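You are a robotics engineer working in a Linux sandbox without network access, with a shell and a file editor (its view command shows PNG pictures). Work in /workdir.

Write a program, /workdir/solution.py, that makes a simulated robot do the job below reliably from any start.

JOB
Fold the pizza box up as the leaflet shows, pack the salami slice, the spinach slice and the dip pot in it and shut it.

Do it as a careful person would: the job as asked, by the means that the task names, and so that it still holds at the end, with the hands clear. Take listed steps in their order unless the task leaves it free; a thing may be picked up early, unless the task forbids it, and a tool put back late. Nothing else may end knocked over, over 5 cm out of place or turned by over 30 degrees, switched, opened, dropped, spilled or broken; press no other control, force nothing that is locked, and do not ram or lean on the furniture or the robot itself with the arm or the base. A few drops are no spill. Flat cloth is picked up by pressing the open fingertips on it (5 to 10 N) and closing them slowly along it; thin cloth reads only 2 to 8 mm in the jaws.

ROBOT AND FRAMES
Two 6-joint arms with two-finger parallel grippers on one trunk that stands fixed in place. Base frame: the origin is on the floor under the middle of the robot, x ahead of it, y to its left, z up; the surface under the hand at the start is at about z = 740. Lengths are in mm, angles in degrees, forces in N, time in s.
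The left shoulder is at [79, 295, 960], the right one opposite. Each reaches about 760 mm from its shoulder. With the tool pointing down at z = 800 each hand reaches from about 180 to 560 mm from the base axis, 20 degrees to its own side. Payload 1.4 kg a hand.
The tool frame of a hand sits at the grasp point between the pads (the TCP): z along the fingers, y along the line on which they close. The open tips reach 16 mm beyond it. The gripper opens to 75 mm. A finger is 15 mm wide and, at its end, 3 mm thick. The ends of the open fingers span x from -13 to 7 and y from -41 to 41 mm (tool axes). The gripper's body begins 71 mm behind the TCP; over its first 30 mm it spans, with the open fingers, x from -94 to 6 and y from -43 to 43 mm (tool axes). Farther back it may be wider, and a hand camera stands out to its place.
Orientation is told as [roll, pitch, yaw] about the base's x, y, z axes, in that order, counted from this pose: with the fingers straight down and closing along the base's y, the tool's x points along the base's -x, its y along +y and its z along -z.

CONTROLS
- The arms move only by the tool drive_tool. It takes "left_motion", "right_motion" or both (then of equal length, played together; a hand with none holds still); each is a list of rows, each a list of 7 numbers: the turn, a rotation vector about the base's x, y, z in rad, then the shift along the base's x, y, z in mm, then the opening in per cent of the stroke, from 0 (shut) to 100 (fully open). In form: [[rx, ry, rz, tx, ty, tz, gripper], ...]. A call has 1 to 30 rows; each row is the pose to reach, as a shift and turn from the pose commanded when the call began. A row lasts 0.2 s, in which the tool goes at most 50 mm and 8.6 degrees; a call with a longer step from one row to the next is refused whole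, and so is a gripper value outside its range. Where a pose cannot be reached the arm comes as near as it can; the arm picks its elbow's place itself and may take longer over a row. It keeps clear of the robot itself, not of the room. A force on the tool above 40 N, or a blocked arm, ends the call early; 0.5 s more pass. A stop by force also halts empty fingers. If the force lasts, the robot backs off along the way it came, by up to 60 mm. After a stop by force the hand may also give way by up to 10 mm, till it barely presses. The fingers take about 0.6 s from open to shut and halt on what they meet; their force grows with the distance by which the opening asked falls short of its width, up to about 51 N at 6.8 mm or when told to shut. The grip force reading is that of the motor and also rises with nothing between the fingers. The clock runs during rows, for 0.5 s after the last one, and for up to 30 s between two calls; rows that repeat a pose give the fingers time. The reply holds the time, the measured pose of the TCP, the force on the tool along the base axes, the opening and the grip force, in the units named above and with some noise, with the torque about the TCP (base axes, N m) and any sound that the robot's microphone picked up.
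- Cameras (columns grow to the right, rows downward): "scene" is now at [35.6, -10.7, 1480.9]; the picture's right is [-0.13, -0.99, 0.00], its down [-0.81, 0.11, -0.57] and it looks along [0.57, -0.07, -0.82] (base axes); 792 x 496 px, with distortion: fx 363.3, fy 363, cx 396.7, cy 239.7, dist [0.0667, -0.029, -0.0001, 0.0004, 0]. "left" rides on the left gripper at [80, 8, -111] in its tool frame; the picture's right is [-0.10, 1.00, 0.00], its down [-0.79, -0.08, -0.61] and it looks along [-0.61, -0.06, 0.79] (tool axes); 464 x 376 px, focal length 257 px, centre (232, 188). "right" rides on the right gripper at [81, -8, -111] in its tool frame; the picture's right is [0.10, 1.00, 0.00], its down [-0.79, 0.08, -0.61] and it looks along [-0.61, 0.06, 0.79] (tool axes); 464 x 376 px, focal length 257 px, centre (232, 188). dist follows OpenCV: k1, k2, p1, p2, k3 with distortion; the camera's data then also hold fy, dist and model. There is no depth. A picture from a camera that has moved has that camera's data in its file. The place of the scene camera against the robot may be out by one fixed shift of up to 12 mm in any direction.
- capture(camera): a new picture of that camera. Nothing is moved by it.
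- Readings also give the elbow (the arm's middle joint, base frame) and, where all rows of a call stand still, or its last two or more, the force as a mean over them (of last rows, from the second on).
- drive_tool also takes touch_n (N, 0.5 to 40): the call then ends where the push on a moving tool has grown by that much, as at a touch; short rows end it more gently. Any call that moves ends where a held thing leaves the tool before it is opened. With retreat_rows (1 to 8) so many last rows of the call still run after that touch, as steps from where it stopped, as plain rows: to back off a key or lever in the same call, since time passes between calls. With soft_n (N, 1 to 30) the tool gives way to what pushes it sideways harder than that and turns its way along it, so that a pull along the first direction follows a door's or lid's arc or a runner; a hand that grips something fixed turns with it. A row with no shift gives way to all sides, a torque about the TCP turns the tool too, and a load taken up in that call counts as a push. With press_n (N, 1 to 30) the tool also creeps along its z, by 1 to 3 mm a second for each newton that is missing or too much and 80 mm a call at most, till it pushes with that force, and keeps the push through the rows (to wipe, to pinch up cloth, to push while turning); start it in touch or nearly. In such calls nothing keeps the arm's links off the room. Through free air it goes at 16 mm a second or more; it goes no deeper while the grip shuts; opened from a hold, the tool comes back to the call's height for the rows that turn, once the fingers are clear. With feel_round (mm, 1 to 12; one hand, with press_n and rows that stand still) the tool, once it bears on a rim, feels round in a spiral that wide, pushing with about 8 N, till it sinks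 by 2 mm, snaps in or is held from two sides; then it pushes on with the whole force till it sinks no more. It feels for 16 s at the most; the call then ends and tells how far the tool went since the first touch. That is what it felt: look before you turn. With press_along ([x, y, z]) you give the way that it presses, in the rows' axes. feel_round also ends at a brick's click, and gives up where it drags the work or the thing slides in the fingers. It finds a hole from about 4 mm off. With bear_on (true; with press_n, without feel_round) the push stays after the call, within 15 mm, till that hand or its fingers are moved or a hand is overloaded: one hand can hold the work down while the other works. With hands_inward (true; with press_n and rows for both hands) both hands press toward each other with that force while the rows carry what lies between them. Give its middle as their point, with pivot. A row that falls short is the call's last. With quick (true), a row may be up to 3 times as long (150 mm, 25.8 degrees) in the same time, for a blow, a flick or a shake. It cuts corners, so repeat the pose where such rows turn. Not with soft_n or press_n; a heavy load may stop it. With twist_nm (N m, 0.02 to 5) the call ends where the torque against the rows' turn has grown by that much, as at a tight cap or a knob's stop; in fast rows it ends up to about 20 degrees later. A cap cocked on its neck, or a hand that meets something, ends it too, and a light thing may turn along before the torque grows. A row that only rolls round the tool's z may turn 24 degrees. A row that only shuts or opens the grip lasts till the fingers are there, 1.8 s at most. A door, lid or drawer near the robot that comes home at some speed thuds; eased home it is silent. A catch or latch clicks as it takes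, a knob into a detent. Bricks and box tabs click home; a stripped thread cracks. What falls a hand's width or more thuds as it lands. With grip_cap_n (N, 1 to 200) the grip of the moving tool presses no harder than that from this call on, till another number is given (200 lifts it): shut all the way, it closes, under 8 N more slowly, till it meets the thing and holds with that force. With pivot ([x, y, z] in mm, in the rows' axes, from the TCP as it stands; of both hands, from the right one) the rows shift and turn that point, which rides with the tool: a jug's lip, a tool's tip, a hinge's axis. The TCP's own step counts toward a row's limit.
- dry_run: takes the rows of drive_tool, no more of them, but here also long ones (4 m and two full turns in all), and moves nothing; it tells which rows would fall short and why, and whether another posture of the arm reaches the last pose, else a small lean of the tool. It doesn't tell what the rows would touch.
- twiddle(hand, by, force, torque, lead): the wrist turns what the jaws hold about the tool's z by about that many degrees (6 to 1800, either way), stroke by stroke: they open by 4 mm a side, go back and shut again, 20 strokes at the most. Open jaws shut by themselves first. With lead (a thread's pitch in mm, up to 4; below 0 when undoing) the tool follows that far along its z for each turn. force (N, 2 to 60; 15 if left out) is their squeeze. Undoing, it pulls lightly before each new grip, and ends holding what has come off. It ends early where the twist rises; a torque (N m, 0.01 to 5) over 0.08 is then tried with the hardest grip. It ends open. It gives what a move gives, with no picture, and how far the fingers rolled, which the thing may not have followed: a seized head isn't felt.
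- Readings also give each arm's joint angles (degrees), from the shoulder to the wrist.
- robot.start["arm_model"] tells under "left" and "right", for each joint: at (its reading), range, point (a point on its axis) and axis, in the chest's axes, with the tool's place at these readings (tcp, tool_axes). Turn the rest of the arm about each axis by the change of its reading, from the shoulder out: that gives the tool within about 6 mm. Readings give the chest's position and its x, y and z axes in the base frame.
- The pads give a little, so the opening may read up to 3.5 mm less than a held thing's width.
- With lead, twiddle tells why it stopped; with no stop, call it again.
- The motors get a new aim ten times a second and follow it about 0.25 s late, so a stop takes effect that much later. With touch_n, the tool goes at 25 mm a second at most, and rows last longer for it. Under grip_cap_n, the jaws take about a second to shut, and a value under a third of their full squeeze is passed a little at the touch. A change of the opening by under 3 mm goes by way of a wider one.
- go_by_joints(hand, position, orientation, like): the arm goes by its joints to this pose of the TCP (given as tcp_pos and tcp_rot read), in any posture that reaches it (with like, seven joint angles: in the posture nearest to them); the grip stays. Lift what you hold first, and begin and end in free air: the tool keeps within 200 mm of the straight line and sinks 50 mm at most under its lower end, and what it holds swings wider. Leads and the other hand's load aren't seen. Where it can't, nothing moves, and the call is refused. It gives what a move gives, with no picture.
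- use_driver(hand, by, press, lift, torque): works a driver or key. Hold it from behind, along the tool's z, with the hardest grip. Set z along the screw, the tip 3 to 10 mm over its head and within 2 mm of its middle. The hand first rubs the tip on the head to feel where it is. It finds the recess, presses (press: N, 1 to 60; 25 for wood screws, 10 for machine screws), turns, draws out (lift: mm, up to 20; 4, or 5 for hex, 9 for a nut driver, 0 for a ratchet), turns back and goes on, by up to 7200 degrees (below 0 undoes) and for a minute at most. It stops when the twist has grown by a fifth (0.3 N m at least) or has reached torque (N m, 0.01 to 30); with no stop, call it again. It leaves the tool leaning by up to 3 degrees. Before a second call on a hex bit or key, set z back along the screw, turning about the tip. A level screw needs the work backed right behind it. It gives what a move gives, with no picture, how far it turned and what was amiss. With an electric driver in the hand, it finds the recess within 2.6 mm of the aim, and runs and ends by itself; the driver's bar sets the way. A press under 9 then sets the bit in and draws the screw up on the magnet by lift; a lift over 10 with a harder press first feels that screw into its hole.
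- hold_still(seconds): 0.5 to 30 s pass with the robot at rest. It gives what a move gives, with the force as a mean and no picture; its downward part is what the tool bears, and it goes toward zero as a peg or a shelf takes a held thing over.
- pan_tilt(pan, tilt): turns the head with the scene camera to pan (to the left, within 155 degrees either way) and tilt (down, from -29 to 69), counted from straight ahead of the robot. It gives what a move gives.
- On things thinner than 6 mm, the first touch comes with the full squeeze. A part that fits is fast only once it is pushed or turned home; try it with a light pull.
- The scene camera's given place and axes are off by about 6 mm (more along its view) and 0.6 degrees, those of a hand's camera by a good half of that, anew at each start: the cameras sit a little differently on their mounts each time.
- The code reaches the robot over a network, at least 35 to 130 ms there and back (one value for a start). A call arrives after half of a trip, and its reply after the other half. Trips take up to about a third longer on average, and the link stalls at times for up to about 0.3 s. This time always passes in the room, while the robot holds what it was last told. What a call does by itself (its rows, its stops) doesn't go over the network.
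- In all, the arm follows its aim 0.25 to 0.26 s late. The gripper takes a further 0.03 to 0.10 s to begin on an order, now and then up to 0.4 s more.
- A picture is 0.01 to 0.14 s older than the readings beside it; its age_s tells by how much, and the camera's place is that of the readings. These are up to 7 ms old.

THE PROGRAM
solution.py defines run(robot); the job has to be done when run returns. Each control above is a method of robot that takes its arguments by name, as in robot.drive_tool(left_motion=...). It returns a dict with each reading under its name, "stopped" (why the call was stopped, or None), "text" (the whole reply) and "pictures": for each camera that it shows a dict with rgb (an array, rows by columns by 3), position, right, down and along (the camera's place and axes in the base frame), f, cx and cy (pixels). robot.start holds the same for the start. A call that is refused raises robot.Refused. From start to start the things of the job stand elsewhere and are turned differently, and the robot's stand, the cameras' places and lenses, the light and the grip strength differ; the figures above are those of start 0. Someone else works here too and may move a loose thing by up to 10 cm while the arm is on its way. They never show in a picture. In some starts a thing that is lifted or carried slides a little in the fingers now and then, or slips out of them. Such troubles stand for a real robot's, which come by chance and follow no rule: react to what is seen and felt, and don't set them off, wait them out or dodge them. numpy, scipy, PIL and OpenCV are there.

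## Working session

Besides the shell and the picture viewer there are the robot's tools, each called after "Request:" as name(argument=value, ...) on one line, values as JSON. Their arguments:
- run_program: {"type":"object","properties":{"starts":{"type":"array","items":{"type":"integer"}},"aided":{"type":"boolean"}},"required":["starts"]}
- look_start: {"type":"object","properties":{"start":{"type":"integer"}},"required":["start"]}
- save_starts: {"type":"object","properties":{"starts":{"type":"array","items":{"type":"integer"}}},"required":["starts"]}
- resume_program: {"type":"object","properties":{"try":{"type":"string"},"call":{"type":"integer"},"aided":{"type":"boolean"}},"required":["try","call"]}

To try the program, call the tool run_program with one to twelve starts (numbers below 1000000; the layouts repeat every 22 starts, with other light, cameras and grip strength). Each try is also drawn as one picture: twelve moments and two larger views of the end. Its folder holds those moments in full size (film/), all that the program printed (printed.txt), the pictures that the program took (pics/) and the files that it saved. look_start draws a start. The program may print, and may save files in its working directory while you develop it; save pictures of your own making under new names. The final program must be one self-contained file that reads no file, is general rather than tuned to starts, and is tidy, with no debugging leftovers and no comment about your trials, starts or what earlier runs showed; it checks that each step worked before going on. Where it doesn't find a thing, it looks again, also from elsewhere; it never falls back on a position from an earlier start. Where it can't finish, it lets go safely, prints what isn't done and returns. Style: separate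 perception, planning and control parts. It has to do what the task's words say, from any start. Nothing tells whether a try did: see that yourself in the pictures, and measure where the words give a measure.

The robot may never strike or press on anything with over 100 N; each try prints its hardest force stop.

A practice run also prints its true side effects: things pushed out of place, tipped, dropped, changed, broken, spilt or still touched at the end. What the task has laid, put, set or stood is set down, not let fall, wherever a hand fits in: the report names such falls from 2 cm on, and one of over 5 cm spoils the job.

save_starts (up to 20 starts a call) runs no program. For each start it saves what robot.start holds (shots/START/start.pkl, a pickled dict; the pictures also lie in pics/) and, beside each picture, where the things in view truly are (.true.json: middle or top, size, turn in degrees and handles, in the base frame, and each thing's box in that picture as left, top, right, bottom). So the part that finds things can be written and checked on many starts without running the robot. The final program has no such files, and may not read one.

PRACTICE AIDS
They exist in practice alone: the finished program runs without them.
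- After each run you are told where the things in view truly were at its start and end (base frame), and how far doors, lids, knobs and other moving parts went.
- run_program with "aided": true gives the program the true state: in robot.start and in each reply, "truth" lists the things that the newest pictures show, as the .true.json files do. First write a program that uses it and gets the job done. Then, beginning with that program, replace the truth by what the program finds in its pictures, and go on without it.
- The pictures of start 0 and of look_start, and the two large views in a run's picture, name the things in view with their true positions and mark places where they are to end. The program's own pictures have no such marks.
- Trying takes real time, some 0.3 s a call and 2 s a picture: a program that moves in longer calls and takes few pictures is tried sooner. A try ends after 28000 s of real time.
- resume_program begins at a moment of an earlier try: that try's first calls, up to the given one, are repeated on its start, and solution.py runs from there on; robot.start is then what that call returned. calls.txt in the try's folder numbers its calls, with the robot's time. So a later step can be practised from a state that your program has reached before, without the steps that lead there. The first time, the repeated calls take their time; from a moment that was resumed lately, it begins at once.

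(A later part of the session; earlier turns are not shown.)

```bash
cd /workdir; sed -n 400,760p src/c_plan.py
```

```text
            margins[some] = np.minimum(margins[some], clear / 2)
        return margins

    def margins(self, hand, keys, places, others=()):
        """The margin at each key, for each of the frames in which the keys may be given."""
        return self.margin(ARMS[hand], *postures(ARMS[hand], keys, places), others)

    def rate(self, hand, keys, places, others=()):
        """The margin along a way, for each of the frames in which it may be given."""
        arm = ARMS[hand]
        margins = arm.slack(arm.joints(places[:, None] @ np.array([key.tip() for key in keys]))).min(-1)
        some = margins > 0
        if some.any():
            q, aim, gaps = postures(arm, keys, places[some])
            smooth = np.abs(np.diff(q[..., 5], axis=-1)).max(-1, initial=0) < 120
            margins[some] = np.where(smooth, self.margin(arm, q, aim, gaps, others).min(-1), -50)
        return margins

    def space(self, cloud, needs, places):
        """How far, at each place, the box's points keep from what is about, and `needs` lie on the table."""
        points = carry(places, cloud)
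        free = np.minimum(self.fixtures(points), self.trunk(points))
        free = np.minimum(free, carry(invert(self.corner), points)[..., 1] + 110)
        return np.minimum(free.min(-1), carry(invert(self.corner) @ places, needs)[..., 1].min(-1))

    def route(self, arm, start, goal, gap, others):
        """A way by the joints through free air, above the table's things and clear of `others`."""
        def margins(q):
            over = (arm.balls(q, gap)[..., 2] - TABLE - 45 - arm.radii).min(-1)
            return np.minimum(self.margin(arm, q, arm.aim(q), gap, others), over / 2)

        def fill(corners):
            legs = []
            for a, b in zip(corners, corners[1:]):
                tips = arm.forward(np.linspace(a, b, 9))
                way = np.linalg.norm(np.diff(tips[:, :3, 3], axis=0), axis=1).max() * 8
                spin = np.linalg.norm(to_vector(tips[1:, :3, :3] @ np.swapaxes(tips[:-1, :3, :3], 1, 2)), axis=1).max() * 8
                legs.append(np.linspace(a, b, int(max(way / 30, spin / 7)) + 2)[1:])
            return np.vstack(legs)

        def raised(q, by):
            return q + np.array([0, -0.6, -0.4, min(1, (80 - q[3]) / by), 0, 0]) * by

        enough = min(8, margins(np.array([start, goal])).min() - 0.5)
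        middle = (start + goal) / 2
        detours = [[], [raised(middle, 10)], [raised(start, 12), raised(goal, 12)],
                   [raised(start, 30), raised(goal, 30)], [raised(start, 15), PARKED, raised(goal, 15)]]
        dice = np.random.default_rng(0)
        detours += [[raised(middle, 20) + dice.normal(0, 20, 6)] for _ in range(60)]
        best = (-np.inf, None)
        for detour in detours:
            way = fill([start, *detour, goal])
            best = max(best, (margins(way).min(), way), key=lambda pair: pair[0])
            if best[0] >= enough:
                break
        return best[1]


PARKED = np.array([0, -20, 100, 70, 90, 0.0])
AMPLE, GOOD, ENOUGH = 10.0, 4.0, 1.5
BEARING = np.array([(-60, -70, 0), (60, -70, 0), (-60, 70, 0), (60, 70, 0), (0, 250, 0.0)])


@dataclass
class Option:
    """One way to do a step: the hand, its move, some keys that outline it, and how unwelcome it is."""
    hand: str
    move: object
    keys: list
    cost: float = 0.0
    holds: tuple = ()
    margin: float = -np.inf

    def score(self, margin=None):
        margin = self.margin if margin is None else margin
        return np.clip(margin, -10, AMPLE) - self.cost - 10 * (margin < GOOD) - 20 * (margin < ENOUGH)


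@dataclass
class Task:
    """All ways to do a step. Each help is a choice of keys for the other hand, with the part of the move's
    outline during which it is there. The box takes up `cloud`, and `needs` have to lie on the table.
    `check` gives a further margin for an option and a place of the box."""
    options: list
    cloud: np.ndarray
    helps: list = ()
    needs: np.ndarray = field(default_factory=BEARING.copy)
    check: object = None


def cloud_of(*boxes):
    return np.unique((np.vstack([box.cloud() for box in boxes]) / 2).round() * 2, axis=0)


def standing(*boxes):
    """Points on those parts of the box that stand up from the table, in the box frame."""
    points = cloud_of(*boxes)
    return points[points[:, 2] > 12]


def hand_room(hand, keys, points, first=6):
    """How far the hand, from its ball number `first` on, keeps from points at each key."""
    shape = ARMS[hand].shape[first:]
    middles = np.array([carry(key.tip(), shape[:, :3] + key.gap * shape[:, 4:] * Y) for key in keys])
    return clearance(middles, shape[:, 3], obstacles_of(points))


def clear_of(points, keys):
    return [key for key, room in zip(keys, hand_room("left", keys, points, 0)) if room > 12]


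def floor_holds(force, rows, *boxes):
    """Ways for shut fingertips to press on the box's floor, clear of its walls."""
    return clear_of(standing(*boxes), [
        Key(spot, pointing(heading, tilt, roll), 0, -force * UP) for spot in grid((-50, 0, 50), rows, [CARD])
        for heading in range(0, 360, 45) for tilt in (8, 20, 32, 44) for roll in (-90, -45, 0, 45, 90, 180)])


def options_for(moves, walls=()):
    """Either hand's options from pairs of a move and its cost, leaving out those that touch the walls."""
    options = [Option(hand, move, move.outline(), cost) for move, cost in moves for hand in HANDS]
    return [option for option in options if not len(walls) or hand_room(option.hand, option.keys, walls).min() > 4]


def flap_task(box, name):
    stiff = name.endswith("side")
    slides = [0] if name == "inner wall" else (-50, 0, 50) if stiff else (-25, 0, 25)
    moves = [(Flap(name, facing, tilt, slide, lean), abs(tilt) * 0.4 + abs(slide) * 0.05 + (40 - lean) * 0.4)
             for facing in (1, -1) for tilt in (-16, -8, 0, 8, 16) for slide in slides for lean in (40, 30)[:2 - stiff]]
    panel = PANELS[name]
    beyond = [panel.crease + (panel.length + 3) * panel.out + slide * panel.axis for slide in slides]
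    return Task(options_for(moves, standing(box.folded({name: 0}))), cloud_of(box), needs=np.vstack([BEARING, beyond]))


def ear_task(box, name, last):
    """Where no hand can turn far enough at once, a part of the fold will do for a start."""
    first = box.angles[name]
    ends = [(last, 0)] + [(end, 12 - end / 20) for end in (75, 110) if end > 2 * first + 40]
    moves = [(Ear(name, facing, tilt, first, end), abs(tilt) * 0.2 + cost)
             for facing in (1, -1) for tilt in range(-30, 31, 10) for end, cost in ends]
    holds = floor_holds(12, (-45, 0, 45), *(box.folded({name: angle}) for angle in (0, 90, last)))
    return Task(options_for(moves), cloud_of(box), [(holds, slice(None))])


def roll_task(box):
    moves = [(Roll(facing, tilt, slide, box.angles), abs(tilt) * 0.15 + abs(slide) * 0.03)
             for facing in (1, -1) for tilt in range(-20, 21, 10) for slide in (-35, 0, 35)]
    holds = floor_holds(16, (15, 40, 65), box, box.folded({"front wall": 84, "wall top": 30, "inner wall": 66}))
    axes = [pointing(heading, tilt, roll) for heading in range(0, 360, 30) for tilt in (8, 16, 24) for roll in range(-180, 180, 15)]
    presses = [Key(np.array([x, -91, 54.0]), each, 0, -25 * UP) for x in (-72, -55, 55, 72) for each in axes if abs(each[0, 0]) < 0.6]
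    return Task(options_for(moves), cloud_of(box), [(holds, slice(None)), (presses, slice(-1, None))],
                np.vstack([BEARING, [(-35, -210, 0), (35, -210, 0)]]))


def raise_task(box):
    moves = [(Raise(facing, tilt), abs(tilt) * 0.2) for facing in (1, -1) for tilt in range(-30, 31, 10)]
    stages = [box.folded({"back wall": wall, "lid": lid}) for wall, lid in ((0, 0), (0, 20), (0, 45), (88, 28))]
    return Task(options_for(moves), cloud_of(*stages), [(floor_holds(17, (-40, -20, 0), stages[-1]), slice(None))])


def shut_task(box):
    """A lid whose flap is in already needs only be pressed home."""
    if box.angles["back wall"] + box.angles["lid"] > 166:
        presses = [(Key(np.array([0, -50, 52.0]), pointing(heading, tilt, roll), 0, -3 * UP), tilt * 0.1)
                   for heading in range(0, 360, 60) for tilt in (10, 30) for roll in (-60, 60)]
        return Task(options_for(presses), cloud_of(box), needs=BEARING[:4] * 1.4)
    moves = [(Shut(tilt), abs(tilt) * 0.2) for tilt in range(-30, 31, 10)]
    tucks = [Tuck(facing, tilt, lean) for facing in (1, -1) for tilt in range(-30, 31, 10) for lean in (48, 56)]
    return Task(options_for(moves), cloud_of(box), [(tucks, slice(-1))], BEARING[:4] * 1.4)


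def best_hold(room, hand, holds, where, others):
    """The best of the other hand's holds, and its margin."""
    stages = list(zip(*(hold.outline() for hold in holds)))
    margins = np.min([room.margins(hand, keys, where, others) for keys in stages], 0)
    margins = np.minimum(margins, room.margins(hand, [key.idle(70) for key in stages[0]], where))
    best = np.argmax(np.minimum(margins, AMPLE + 2) - [5 * np.hypot(*key.axes[:2, 2]) for key in stages[0]])
    return holds[best], margins[best]


def choose(room, task, where):
    """The best option for the box as it lies, with the other hand's holds."""
    options = [replace(option, margin=room.rate(option.hand, option.keys, where[None])[0]) for option in task.options]
    options.sort(key=Option.score, reverse=True)
    best, lid = replace(options[0], margin=-np.inf), obstacles_of(carry(where, task.cloud[task.cloud[:, 2] > 110]))
    for option in options[:10 if task.helps else 80]:
        if option.score() > best.score() and option.margin > 0:
            arm = ARMS[option.hand]
            for holds, part in task.helps:
                swept = obstacles_of(bulk(arm, *postures(arm, option.keys[part], where)), arm.radii)
                hold, margin = best_hold(room, other_hand(option.hand), holds, where, np.vstack([swept, lid]))
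                option.holds, option.margin = (*option.holds, hold), min(option.margin, margin)
            if task.check:
                option.margin = min(option.margin, task.check(option, where))
            best = max(best, option, key=Option.score)
    return best


def slide_path(start, goal):
    return np.array([between(start, goal, share) for share in np.linspace(0, 1, 9)])


def find_station(room, box, task, later):
    """A place for the box at which the task can be done well, and if possible the later ones too."""
    def ratings(task, places):
        return np.max([option.score(room.rate(option.hand, option.keys, places)) for option in task.options], 0)

    places = on_table(*grid(np.arange(270, 600, 20), np.arange(-260, 300, 20), np.arange(0, 360, 10)).T)
    moves = invert(box.where) @ places
    effort = np.hypot(moves[:, 0, 3], moves[:, 1, 3]) / 150 + np.abs(yaw_of(moves)) / 40
    effort += 6 * ramp((places[:, :3, 1] * unit(room.things["board"][0][:3, 3] - places[:, :3, 3])).sum(1), -0.3, 0.5)
    near = np.argsort(effort)[:9000]
    space = room.space(task.cloud[::4], task.needs, places[near])
    free = np.nonzero(space > min(12, np.sort(space)[-60]))[0][:700]
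    places, scores = places[near[free]], np.minimum(space[free], 30) / 6 - effort[near[free]]
    scores += ratings(task, places)
    best = np.argsort(-scores)[:150]
    places, scores = places[best], scores[best]
    for other, weight in zip(later, (0.12, 0.05)):
        scores += weight * (ratings(other, places) - 30 * (room.space(other.cloud[::4], other.needs, places) < 8))
    found = []
    while len(found) < 12 and scores.max() > -100:
        place = places[scores.argmax()]
        way = room.space(box.cloud(), BEARING[:4] / 2, slide_path(box.where, place))
        if way.min() > min(way[0], 0) - 3:
            found.append((choose(room, task, place).margin, place))
            if found[-1][0] > GOOD + 3:
                break
        offsets = invert(place) @ places
        scores[scores.argmax()] = -np.inf
        scores -= 3 * (np.hypot(offsets[:, 0, 3], offsets[:, 1, 3]) + 2 * np.abs(yaw_of(offsets)) < 50)
    return max(found, key=lambda pair: pair[0], default=(-np.inf, None))


def plan_slide(room, box, goal):
    """A hand, its hold on the box, and as much of the way to the goal as it can take the box.
    The jaws pinch a side that stands, or else two spread fingertips press on the floor."""
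    path = slide_path(box.where, goal)
    cloud, keys = box.cloud(), []
    for side in ("left side", "right side"):
        if box.angles[side] > 70:
            flaps = [Flap(side, facing, tilt, slide) for facing in (1, -1) for tilt in range(-24, 25, 12) for slide in (-40, 0, 40)]
            slant = turn(PANELS[side].axis, box.angles[side] - 90)
            keys += clear_of(cloud[cloud[:, 2] > 66], [Key(flap.origin + slant @ (30 * UP), slant @ flap.upright, 24, squeeze=STROKE)
                                                       for flap in flaps])
    keys = keys or clear_of(standing(box), [
        Key(spot, pointing(heading, tilt, 0), 60, -10 * UP) for spot in grid((-45, 0, 45), (-45, 0, 45), [CARD])
        for heading in range(0, 360, 20) for tilt in (-15, 0, 15, 30)])
    choices = []
    for hand in HANDS:
        margins = np.minimum(room.margins(hand, keys, path), room.margins(hand, [key.idle(70) for key in keys], path))
        margins = np.minimum.accumulate(margins)
        for key, column in zip(keys, margins.T):
            count = int((column > GOOD).sum())
            choices.append((8 * count + min(column[count - 1], AMPLE) - 8 * np.hypot(*key.axes[:2, 2]), count, hand, key))
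    _, count, hand, key = max(choices, key=lambda choice: choice[0])
    return hand, key, path[:count]


class Carry:
    """A food is gripped across its width, carried level just over the wall and set down in its place in the box."""

    SLOTS = {"dip pot": [(0, -55)], "slice": [(-42, 28), (42, 28)]}
    LIFT = 64.0

    def __init__(self, size, grasp, slot):
        self.grasp, self.slot, self.down = grasp, slot, grasp.placed(slot)
        self.wide = grasp.but(gap=STROKE, squeeze=0)
        self.open = self.down.but(gap=size[0] + 8, squeeze=0)
        self.load = carry(invert(grasp.tip()), grid([-0.5, 0.5], np.linspace(-0.5, 0.5, 5), [0, 1]) * size)

    def outline(self):
        return [self.open, self.open.idle(self.LIFT)]

    def way(self, hand, food, box):
        """From over the food to over its place, turning only about the vertical."""
        arm, first, last = ARMS[hand], self.grasp.placed(food), self.down.idle(self.LIFT).placed(box)
        first, keys = first.idle(last.point[2] - first.point[2]), []
        for tip in arm.forward(np.linspace(arm.joints(first.tip()), arm.joints(last.tip()), 14)):
            spin = tip[:3, :3] @ first.axes.T
            yaw = atand(spin[1, 0] - spin[0, 1], spin[0, 0] + spin[1, 1])
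            keys.append(first.but(point=np.r_[tip[:2, 3], last.point[2]], axes=turn(UP, yaw) @ first.axes))
        return keys

    def margin(self, room, hand, food, box, walls):
        """The margin from the grip to the end of the way, with the box's walls and lid about."""
        way, walls = self.way(hand, food, box), obstacles_of(carry(box, walls))
        load = clearance(carry(np.array([key.tip() for key in way]), self.load), 0, walls[walls[:, 2] > TABLE + self.LIFT])
        return min(room.margins(hand, [self.wide.placed(food), *way], np.eye(4), walls).min(), load.min() / 2)


def grasps_of(name):
    """Ways to grip a food, in its own frame, and their costs. A far slant keeps the fingers high for the camera's sake."""
    headings, shorts = (range(0, 360, 15), (0, 6)) if name == "dip pot" else ((0, 180), (-15, 0, 15, 30))
    ways = grid(headings, (-24, -12, 0, 10, 20, 28, 35, 41, 46, 51), (0, -8, 8, -16, 16), shorts)
    grasps = [Key(np.array([-short, 0, np.interp(abs(tilt), [0, 46, 51], [3, 6, 12]) + 37 * abs(sind(lean))]),
                  turn(X, lean) @ pointing(0, tilt, 0), FOODS[name][0], squeeze=STROKE).placed(pose(turn(UP, 90 + heading), NOWHERE))
              for heading, tilt, lean, short in ways]
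    return grasps, np.abs(ways) @ [0, 0.08, 0.3, 0.12]


def pack_task(room, box, name, packed):
    """Grips that reach a food where it lies, each with the free places in the box at which the hand fits."""
    (where, size), round_, walls, about_it = room.things[name], name == "dip pot", standing(box), room.around(name)
    slots = Carry.SLOTS[name if round_ else "slice"]
    for other in packed.keys() - {"dip pot"}:
        slots = [max(slots, key=lambda slot: np.hypot(*(packed[other][:2, 3] - slot)))]
    (grasps, costs), options = grasps_of(name), []
    for hand in HANDS:
        margins = np.min([about_it.margins(hand, [grasp.idle(above).but(gap=STROKE) for grasp in grasps], where)
                          for above in (0, 60)], 0)
        scores = Option(hand, None, [], costs).score(margins)
        for index in np.argsort(-scores)[:6 if round_ else 16]:
            for slot, yaw in itertools.product(slots, range(0, 360, 20 if round_ else 180)):
                move = Carry(size, grasps[index], pose(turn(UP, yaw), [*slot, CARD]))
                if margins[index] > GOOD and hand_room(hand, [move.open.idle(above) for above in (0, 30, 60)], walls, 2).min() > 0:
                    options.append(Option(hand, move, move.outline(), AMPLE - scores[index]))
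    return Task(options, cloud_of(box), needs=BEARING[:4] * 1.4,
                check=lambda option, place: option.move.margin(about_it, option.hand, where, place, walls))


def remoteness(point):
    return min(np.linalg.norm((point - arm.base)[:2]) for arm in ARMS.values())


def plan_drag(room, name, obstacles):
    """A hand and the keys by which its shut fingertips draw a far food nearer, along the board where that helps."""
    where, size = room.things[name]
    top = carry(where, size[2] * UP)
    by = (room.things["board"][0][:3, 3] - top) * [1, 1, 0]
    if np.linalg.norm(by) > 120 or remoteness(top + by) > remoteness(top) - 25:
        by = -50 * unit(top * [1, 1, 0])
    keys = [Key(top, pointing(*way), 0, -3 * UP) for way in grid(range(-90, 91, 15), (30, 45, 55, 65), range(-105, 106, 15))]
    path, choices = np.array([shift(share * by + above * UP) for share in (0, 0.5, 1) for above in (0, 50)]), []
    for hand in HANDS:
        margins = room.around(name).margins(hand, keys, path, obstacles).min(0)
        choices += [(min(margin, AMPLE) - 4 * key.axes[2, 2], margin, hand, key) for key, margin in zip(keys, margins)]
    _, margin, hand, key = max(choices, key=lambda choice: choice[0])
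    pull = [key.moved(share * by, force=key.force + 1.5 * unit(by)) for share in np.linspace(0, 1, 9)]
    return hand, [key.idle(50), key.idle(8), *key.touchdown(), *pull, pull[-1].idle(), pull[-1].idle(50)] * int(margin > ENOUGH)


def viewpoint(room, target, earlier, postures_now, obstacles):
    """A hand and its joint angles for a look at a point from afar, from another direction than the earlier looks."""
    ray = unit([-0.36, 0, 0.93])
    keys = [Key(target - axes @ (distance * ray + [80, 0, -127]), axes, STROKE) for distance in (290, 350)
            for heading in range(0, 360, 30) for tilt in (5, 20, 35) for roll in range(0, 360, 30)
            for axes in [pointing(heading, tilt, roll)] if (axes @ ray)[2] < -0.6]
    rays = np.array([key.axes @ ray for key in keys])
    scores = -rays[:, 2] * (5 if earlier else 25)
    for view in earlier:
        scores -= 30 * ramp(rays @ unit(target - view.camera[:3, 3]), cosd(45), 1)
    behind = target + rays * (TABLE - target[2] - 40) / rays[:, 2:]
    scores -= 8 * ramp(carry(invert(room.leaflet), behind)[:, 1], -80, 0)
    choices = []
    for hand in postures_now:
        q, aim, gaps = postures(ARMS[hand], keys, np.eye(4))
        margins = room.margin(ARMS[hand], q, aim, gaps, obstacles[hand])
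        total = scores + 5 * np.minimum(margins, 8) - np.abs(q - postures_now[hand]).max(-1) / 20
        choices.append((total.max(), hand, q[total.argmax()]))
    return max(choices, key=lambda choice: choice[0])[1:]
```

```bash
cd /workdir/dev; ./lg 82 | tail -90; cat mk; cat job.py
```

```text
/workdir/runs/082_start2
0 pb=380,7,10 lf=55 llw=63 lbe=88 ls=89 l=22 bw=30 wt=79 rlw=66 rbe=84 lfe=90 iw=100
== 795 pack1 clock 1782
796 r g75/0 F-1,0,0 @170,-158,200 fw=90 rs=89 rfe=90
F 797 spi 1 654,-150,146.4 err 1,-1,-0.6
A right 9.9 cost 7.4 0s
798 r g75/0 F-2,0,0 @223,-224,78
F 799 spi 1 655,-150,-32.8 err 0,-1,-179.8
TROUBLE the spinach slice is not where it was
800 r g75/0 F-4,2,-2 @179,-270,138
== 800 pack1 clock 1794
801 r g75/0 F0,0,-1 @202,-218,152
F 802 spi 1 656,-147,-32.8 err 1,-4,-179.8
A right 9.7 cost 9.2 0s
803 r g75/0 F2,-1,0 @244,-200,92
F 804 spi 1 661,-141,-33.6 err 0,-12,179.4
805 r g75/0 F-2,0,0 @250,-196,64
806 r g75/0 F1,0,2 @251,-194,59
807 r g75/0 F-6,0,1 @252,-193,62
808 r g75/0 F2,0,0 @253,-196,61
809 r g75/0 F2,0,-1 @251,-194,58
810 r g75/0 F-1,0,1 @250,-195,32
811 r g1/0 F0,0,1 @253,-193,35
TROUBLE the food is not in the jaws
812 r g1/0 F4,0,-1 @194,-232,87
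== 812 pack1 clock 1816
813 r g74/0 F-2,-1,0 @187,-167,144
F 814 spi 1 678,-163,141.6 err 2,-0,-0.4
A right 4.6 cost 13.1 0s
815 r g74/0 F-2,1,0 @242,-238,85
F 816 spi 1 682,-161,-38.4 err -0,-4,179.6
TROUBLE the spinach slice is not where it was
817 r g74/0 F4,-1,0 @189,-283,138
== 817 pack1 clock 1829
818 r g74/0 F-4,-1,-2 @224,-234,154
F 819 spi 1 680,-159,-38.0 err 2,-4,180.0
A right 4.9 cost 17.6 0s
820 r g74/0 F3,0,0 @244,-234,88
F 821 spi 1 682,-160,-38.0 err -0,-5,180.0
822 r g74/0 F0,0,2 @247,-235,63
823 r g74/0 F-7,0,2 @247,-237,59
824 r g74/0 F0,0,0 @247,-238,33
825 r g0/0 F1,0,0 @249,-238,35
TROUBLE the food is not in the jaws
826 r g0/0 F4,1,-2 @186,-272,87
== 826 pack1 clock 1849
827 r g75/0 F-1,-1,1 @210,-184,144
F 828 spi 1 699,-171,152.0 err 2,-2,-0.0
829 r g0/36 F5,1,1 @284,-228,85
830 r g0/36 F0,0,-2 @232,-196,48
831 r g0/37 F0,0,-1 @233,-196,75
== 831 pack1 clock 1871
832 r g75/0 F2,-1,-1 @177,-174,200
F 833 spi 1 695,-170,-28.0 err -2,-1,180.0
834 r g0/36 F-9,-1,1 @279,-229,83
835 r g0/36 F0,0,-2 @231,-196,51
836 r g0/36 F7,3,-1 @233,-197,76
PRINT Not done: pack the spinach slice, and what comes after it (the food is not in the jaws).
837 r g0/36 F1,0,-1 @186,-154,136
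838 r g0/36 F-1,0,-2 @-110,-291,327

#!/usr/bin/env python3
"""mk [stop=TEXT] [from=RUN_START/N] [max=N] [x=devfile]"""
import sys,glob,base64,zlib
a=dict(x.split('=') for x in sys.argv[1:]);W='/workdir/'
s=''.join(open(f).read() for f in sorted(glob.glob(W+'src/*.py'))+[W+'dev/tap.py',W+'dev/job.py']+([W+'dev/'+a['x']+'.py'] if 'x' in a else []))
st=None
if 'from' in a:
    r,n=a['from'].split('/');r,i=r.split('_');st=base64.b64encode(zlib.compress(open(f'{W}runs/{int(r):03d}_start{i}/state_{n}.pkl','rb').read())).decode()
open(W+'solution.py','w').write(s+f"\nSTATE={st!r}\nSTOP={a.get('stop')!r}\nMAXN={a.get('max',9999)}\n")
compile(s,'s','exec')
import base64,zlib,time,traceback,builtins
def xyw(W): return '%.0f,%.0f,%.1f'%(*W[:2,3],yaw_of(W)) if W is not None else None
def short(n): return ''.join(w[0] for w in n.split())
def hook(owner,name,after=None,before=None):
    f=owner[name] if isinstance(owner,dict) else getattr(owner,name)
    def g(*a,**k):
        t0=time.process_time()
        if before: before(*a)
        r=f(*a,**k)
        if after: after(r,time.process_time()-t0,*a)
        return r
    owner.__setitem__(name,g) if isinstance(owner,dict) else setattr(owner,name,g)
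class Halt(Exception): pass
def main(t):
    G=globals();G['print']=lambda *a:(t.say('PRINT',*a),builtins.print(*a) if not str(a[0]).startswith('Trying') else 0)
    job=Job(t);h=job.hands;G['JOB']=job
    if STATE:
        S=pickle.loads(zlib.decompress(base64.b64decode(STATE)));t.n=S['n'];t.T={**S['T'],**t.T}
        job.tracker.__dict__.update(S['tracker']);job.tracker.calibrate_arms();job.room.__dict__.update(S['room']);job.packed=S['packed']
        if 'table_edge' in S['room'] and job.room.corner is None: job.room.furnish(on_table(628,-425,-45),job.room.leaflet,job.room.things['board'][0])
        job.steps=job.steps[len(job.steps)-S['left']:];h.told,h.opening,h.trim=S['drv'];h.reply=t.o=S['o'];job.survey=lambda:0
    def save():
        pickle.dump(dict(n=t.n,T=t.T,tracker=job.tracker.__dict__,room=job.room.__dict__,packed=job.packed,left=len(job.steps),drv=(h.told,h.opening,h.trim),
                         o={k:v for k,v in h.reply.items() if k not in('pictures','truth')}),open('state_%d.pkl'%t.n,'wb'))
    persist=job.persist
    def per(n,attempt):
        def att():
            save();title=job.steps[0].title if job.steps else 'pack%d'%len(job.packed);t.say('==',t.n,title,'clock %.0f'%h.reply['clock'])
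            if STOP and STOP in title or t.n>MAXN: raise Halt()
            try: return attempt()
            except Trouble as e: t.say('TROUBLE',e);raise
        return persist(n,att)
    job.persist=per
    Q=[]
    def state(tag,names=()):
        o=[tag,t.n,*Q];Q.clear();b=job.box
        if t.aided and 'pizza box' in t.T: o+=['err',xyw(invert(t.box())@b.where)]+['%s %.0f(%.0f)'%(short(n),b.angles[n],t.T[n]['now']) for n in PANELS if n in t.T and (n in names or abs(b.angles[n]-t.T[n]['now'])>6)]
        else: o+=[xyw(b.where)]+['%s %.0f'%(short(n),b.angles[n]) for n in names]
        t.say(*o)
    hook(G,'fit_outline',lambda r,dt,v,*a:Q.append('%s%d/%d~%d'%(v.hand[0],r[3],r[2],r[0]@r[0])))
    hook(h,'measure',lambda r,dt,*a:state('M',a));hook(Tracker,'refine',lambda r,dt,*a:state('R'))
    def fix(r,dt,*a):
        state('S');T=t.T;o=['FIX',*map(xyw,r)]
        if 'leaflet' in T and r[1] is not None: o+=['err',xyw(invert(on_table(*T['leaflet']['centre'][:2],T['leaflet']['yaw'])@shift([0,-96,0]))@r[1])]
        b=T.get('dark wooden board')
        if b and r[2] is not None: o+=[xyw(invert(on_table(*b['centre'][:2],b['yaw']))@r[2])]
        t.say(*o)
    hook(G,'find_fixtures',fix)
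    def food(r,dt,V,n,*a):
        T=t.T.get(n);t.say('F',t.n,n[:3],len(V),xyw(r),*(['err',xyw(invert(on_table(*T['centre'][:2],T['yaw']-90))@r)] if T and r is not None else []))
    hook(G,'find_food',food)
    hook(job,'arrange',lambda r,dt,*a:r and t.say('A',r.hand,'%.1f'%r.margin,'cost %.1f'%r.cost,'%.0fs'%dt))
    hook(G,'find_station',lambda r,dt,*a:t.say('ST %.1f'%r[0],xyw(r[1])))
    hook(G,'plan_slide',lambda r,dt,*a:t.say('SL',r[0],r[1].point,len(r[2]),xyw(r[2][-1]) if len(r[2]) else ''))
    REC=dict(views=[],calls=[])
    def newview(r,dt,v,p,hand,m,g): v.index=len(REC['views']);REC['views'].append(({k:x for k,x in p.items() if k!='rgb'},hand,m,g,dict(t.T)))
    hook(View,'__init__',newview)
    def rec(kind): return lambda tr,V,a:REC['calls'].append((kind,t.n,copy.deepcopy(tr.__dict__),[v.index for v in (V if kind=='follow' else [V])],a))
    hook(Tracker,'follow',before=rec('follow'));hook(Tracker,'refine',before=rec('refine'))
    hook(G,'find_food',before=lambda V,n,around,span,*a:REC['calls'].append(('food',t.n,copy.deepcopy(job.tracker.__dict__),[v.index for v in V],(n,around,span))))
    if 'extra' in G: extra(t,job)
    try: job.run()
    except Halt: pass
    except Exception: t.say(traceback.format_exc())
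    save()
    pickle.dump(REC,open('rec.pkl','wb'))
```

```bash
cd /workdir; ls runs/082_start2 runs/082_start2/film runs/082_start2/pics; cat dev/tap.py; sed -n 1,140p src/a_geom.py
```

```text
runs/082_start2:
calls.txt
film
film.png
log.pkl
log.txt
pics
printed.txt
rec.pkl
solution.py
state_795.pkl
state_800.pkl
state_812.pkl
state_817.pkl
state_826.pkl
state_831.pkl
state_838.pkl

runs/082_start2/film:
00_1651s.png
01_1651s.png
02_1743s.png
03_1743s.png
04_1743s.png
05_1743s.png
06_1838s.png
07_1838s.png
08_1838s.png
09_1838s.png
10_1894s.png
11_1894s.png

runs/082_start2/pics:
868_right.json
868_right.png
870_right.json
870_right.png
872_right.json
872_right.png
875_right.json
875_right.png
877_right.json
877_right.png
887_right.json
887_right.png
889_right.json
889_right.png
892_right.json
892_right.png
895_right.json
895_right.png
902_right.json
902_right.png
907_right.json
907_right.png


# ---------------- dev only ----------------
import pickle
class Tap:
    def __init__(s,r):
        s.r=r;s.start=r.start;s.Refused=r.Refused;s.n=0;s.T={};s.log=[];s.f=open('log.txt','w');s.prev={};s.o={};s.aided='truth' in r.start;s.note(r.start,'start',{})
        global TAP;TAP=s
    def say(s,*a): s.f.write(' '.join(map(str,a))+'\n');s.f.flush()
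    def box(s):
        t=s.T['pizza box'];return on_table(*t['centre'][:2],t['yaw'])
    def angle(s,n): return s.T.get(n,{'now':15})['now']
    def note(s,o,name,k):
        for t in o.get('truth') or []: s.T[t['name'].replace('pizza box ','')]=t
        if 'left_tcp_pos' in o: s.o=o
        s.log.append(dict(n=s.n,o={k:v for k,v in s.o.items() if k not in('pictures','truth')},T=dict(s.T)))
        out=[s.n]
        for h in HANDS:
            if h+'_motion' in k:
                out+=[h[0],'g%.0f/%.0f'%(o[h+'_finger_gap'],o[h+'_gripper_force'])]
                if 'pizza box' in s.T:
                    B=invert(s.box());d=Driver.__new__(Driver);d.reply=o
                    out+=['F%d,%d,%d'%tuple((B[:3,:3]@o[h+'_wrist_force']).round()),'@%d,%d,%d'%tuple((B@d.tip(h))[:3,3].round())]
        for n,t in s.T.items():
            v='%.0f'%t['now'] if 'now' in t else '%d,%d,%d'%(*t['centre'][:2],t['yaw'])+('/%d'%t['tilt'] if t.get('tilt') else '') if n=='pizza box' else None
            if v in('-0','1','-1'): v='0'
            if v and s.prev.get(n,'0')!=v: out.append(''.join(w[0] for w in n.split())+'='+v)
            s.prev[n]=v
        ex=[l for l in o.get('text','').split('\n') if l and not l.startswith(('left_','right_','clock','chest','head','left joints','right joints','stops so far'))]
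        if name in('drive_tool','hold_still'): out+=ex
        if len(out)>1: s.say(*out)
    def __getattr__(s,name):
        def call(**k):
            o=getattr(s.r,name)(**k);s.n+=1;s.note(o,name,k);return o
        return call
def run(robot):
    t=Tap(robot)
    try: main(t)
    except Trouble as e: t.say('TROUBLE',e)
    finally: pickle.dump(t.log,open('log.pkl','wb'))
"""Folds a pizza box from its flat blank, packs two slices and a dip pot in it and shuts it.

Parts: geometry and models, perception, planning, control, and the job itself.
Lengths are in mm, angles in degrees, forces in N. Poses are 4 x 4 matrices.
The box frame lies on the table under the middle of the box's floor:
x to the box's right, y toward the lid, z up.
"""
import contextlib
import copy
import itertools
import re
from dataclasses import dataclass, field, replace

import cv2
import numpy as np
from scipy.optimize import least_squares
from scipy.spatial.distance import cdist
from scipy.spatial.transform import Rotation

# =====================================================================================
# Geometry and models
# =====================================================================================

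X, Y, UP = np.eye(3)
NOWHERE = np.zeros(3)
HANDS = ("left", "right")
TABLE = 740.0


def sind(angle):
    return np.sin(np.radians(angle))


def cosd(angle):
    return np.cos(np.radians(angle))


def atand(rise, run):
    return np.degrees(np.arctan2(rise, run))


def unit(vector):
    vector = np.asarray(vector, float)
    return vector / np.linalg.norm(vector, axis=-1, keepdims=True)


def turn(axis, angle):
    """Rotation matrix about an axis; an array of angles gives an array of matrices."""
    cross = np.cross(np.eye(3), unit(axis))
    angle = np.asarray(angle, float)[..., None, None]
    return np.eye(3) + sind(angle) * cross + (1 - cosd(angle)) * (cross @ cross)


def from_vector(degrees):
    return Rotation.from_rotvec(degrees, degrees=True).as_matrix()


def to_vector(matrix):
    return Rotation.from_matrix(matrix).as_rotvec(degrees=True)


def frame(z, x):
    """Axes with the given z, and x as near as may be to the given one."""
    z, x = unit(z), np.asarray(x, float)
    x = unit(x - z * (x @ z))
    return np.column_stack([x, np.cross(z, x), z])


def pose(axes, place):
    axes, place = np.asarray(axes), np.asarray(place)
    result = np.zeros(np.broadcast_shapes(axes.shape[:-2], place.shape[:-1]) + (4, 4))
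    result[..., :3, :3], result[..., :3, 3], result[..., 3, 3] = axes, place, 1
    return result


def shift(vector):
    return pose(np.eye(3), vector)


def about(point, axes):
    """A turn about a point."""
    return pose(axes, point - axes @ point)


def on_table(x, y, yaw, height=0.0):
    return pose(turn(UP, yaw), np.stack(np.broadcast_arrays(x, y, TABLE + height), -1))


def yaw_of(matrix):
    return atand(matrix[..., 1, 0], matrix[..., 0, 0])


def carry(where, points):
    """Points given in a frame, in the axes in which that frame is given."""
    place = where[..., :3, 3]
    return np.asarray(points, float) @ np.swapaxes(where[..., :3, :3], -1, -2) + (
        place if where.ndim == 2 else place[..., None, :])


def grid(*ranges):
    return np.stack(np.meshgrid(*ranges, indexing="ij"), -1).reshape(-1, len(ranges)).astype(float)


def apart(first, second):
    """The distance and the angle between two poses."""
    return np.linalg.norm([(second - first)[:3, 3], to_vector(second[:3, :3] @ first[:3, :3].T)], axis=1)


def between(first, second, share):
    spin = to_vector(second[:3, :3] @ first[:3, :3].T)
    return pose(from_vector(share * spin) @ first[:3, :3], (first + share * (second - first))[:3, 3])


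invert = np.linalg.inv
STROKE = 75.0
TIP = shift([0, 0, 16.0])


def other_hand(hand):
    return HANDS[hand == "left"]


def hand_balls(side):
    """Balls that cover a hand: x, y, z from between the fingertips, radius, share of the gap in y."""
    finger = [(0, 1, -8, 6), (-9, 3, -26, 9), (-4, 6, -50, 11), (-30, 6, -50, 13),
              (-6, 11, -74, 14), (-40, 11, -72, 14), (-78, 11, -76, 15)]
    balls = [(x, s * y, z, r, s / 2) for x, y, z, r in finger for s in (-1, 1)]
    balls += [(x, y, -96, 14, 0) for x in (-84, -44, -5) for y in (-29, 0, 29)]
    balls += [(-44, 0, z, 32, 0) for z in (-128, -160, -192)]
    balls += [(88, 8 * side, -133, 20, 0), (25, 3 * side, -137, 9, 0), (52, 5 * side, -137, 9, 0)]
    return np.array(balls, float)


class Arm:
    """One arm's kinematics. Poses are those of the point between the fingertips."""

    LOW = np.array([-148, -88, 28, -88, 2, -118.0])
    HIGH = np.array([173, 118, 175, 88, 178, 118.0])
    STIFFNESS = np.radians([80, 80, 80, 10, 10, 10.0]) * 1000
    UPPER, FORE, BEND, WRIST = 264.0, 252.24, 13.76, 74.1
```

```bash
cd /workdir; grep -n "^def \|^class \|    def " src/b_see.py; sed -n '/^def find_food/,$p' src/b_see.py | head -90
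```

```text
7:def ramp(values, none, full):
11:class View:
14:    def __init__(self, picture, hand, motors, gaps):
28:    def project(self, points, where=np.eye(4)):
33:    def rays(self, pixels, where=np.eye(4)):
38:    def land(self, pixels, height):
44:    def read(image, pixels):
49:    def shows(self, pixels):
52:    def hide(self, points):
60:    def hide_balls(self, middles, radii):
64:    def hide_hand(self, tip, gap):
72:def find_fingertips(views, expected):
90:class Outline:
93:    def __init__(self, view, box, reach):
110:    def points(self, box):
114:    def match(self, view, box, span):
134:def search_shape(probes, around, spans, step, doubt=0.3):
148:def search_place(views, box, span, swing):
158:def likeness(views, boxes, moving=PANELS):
176:def search_angle(views, box, names):
186:def search_box(views, box, unknown):
197:def fit_outline(view, guess, model, count):
206:        def misses(trial):
221:class Tracker:
228:    def __init__(self):
235:    def box(self):
238:    def box_at(self, state):
241:    def camera_at(self, state, view):
247:    def calibrate_arms(self):
251:    def find_mount(self, views):
256:        def fingertips(by):
264:    def prepare(self, view):
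275:    def expect(self, box):
279:    def lock(self, angles):
285:    def loosen(self, by, unknown=()):
290:    def update(self, view, guess):
294:        def model(values):
308:    def refine(self, view, by):
313:    def follow(self, views, unknown):
330:    def find(self, views):
336:def rectangle(size, height, step):
347:def find_fixtures(views, box):
353:    def locate(image, rim, inward, around, spans, doubt):
376:def food_images(view, name):
394:def silhouette(view, solid, where, reach):
405:def find_food(views, name, around, span, support):
411:    def fit(start, reach, spans, step):
def find_food(views, name, around, span, support):
    """The pose of a food's underside within `span` of `around`, or None. `support` tells how high things lie at a place."""
    solid, swing = (LABEL, 0) if name == "dip pot" else (SLICE, 90)
    marks = grid([-12, -6, 0, 6, 12], np.linspace(-0.3, 0.3, 9) * FOODS[name][1], [solid[1, 2]])
    images = [food_images(view, name) for view in views]

    def fit(start, reach, spans, step):
        return search_shape([(view, shape, *silhouette(view, solid, start, reach)) for view, (shape, _) in zip(views, images)],
                            start, spans, step, 0.15)

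    rim, inward = rectangle(FOODS[name], solid[1, 2], 12) if swing else (LABEL, -unit(LABEL * [1, 1, 0]))
    probes = [probe for view, (shape, own) in zip(views, images) for probe in ((view, shape, rim, 7 * inward), (view, own, marks + 25 * X, -25 * X))]
    around = search_shape(probes, on_table(*around[:2, 3], yaw_of(around), support(around)), (span, span, swing), 8, 0.15)[0]
    starts = [fit(on_table(*around[:2, 3], yaw_of(around) + flip, support(around) + rise), 4, (24, 24, swing / 8), 4)[0]
              for flip in {0, 2 * swing} for rise in (0, -2.5, 2.5, -5, 5)]
    where, score = max((fit(start, 1.2, (4, 4, swing / 40), 1) for start in starts),
                       key=lambda found: found[1] - abs(found[0][2, 3] - TABLE - support(around)) / 5)
    pixels = [view.project(marks, where) for view in views]
    marked = max((view.read(own, at) * view.shows(at)).mean() for view, (_, own), at in zip(views, images, pixels))
    return where if score > 5 and marked > 0.1 else None
```

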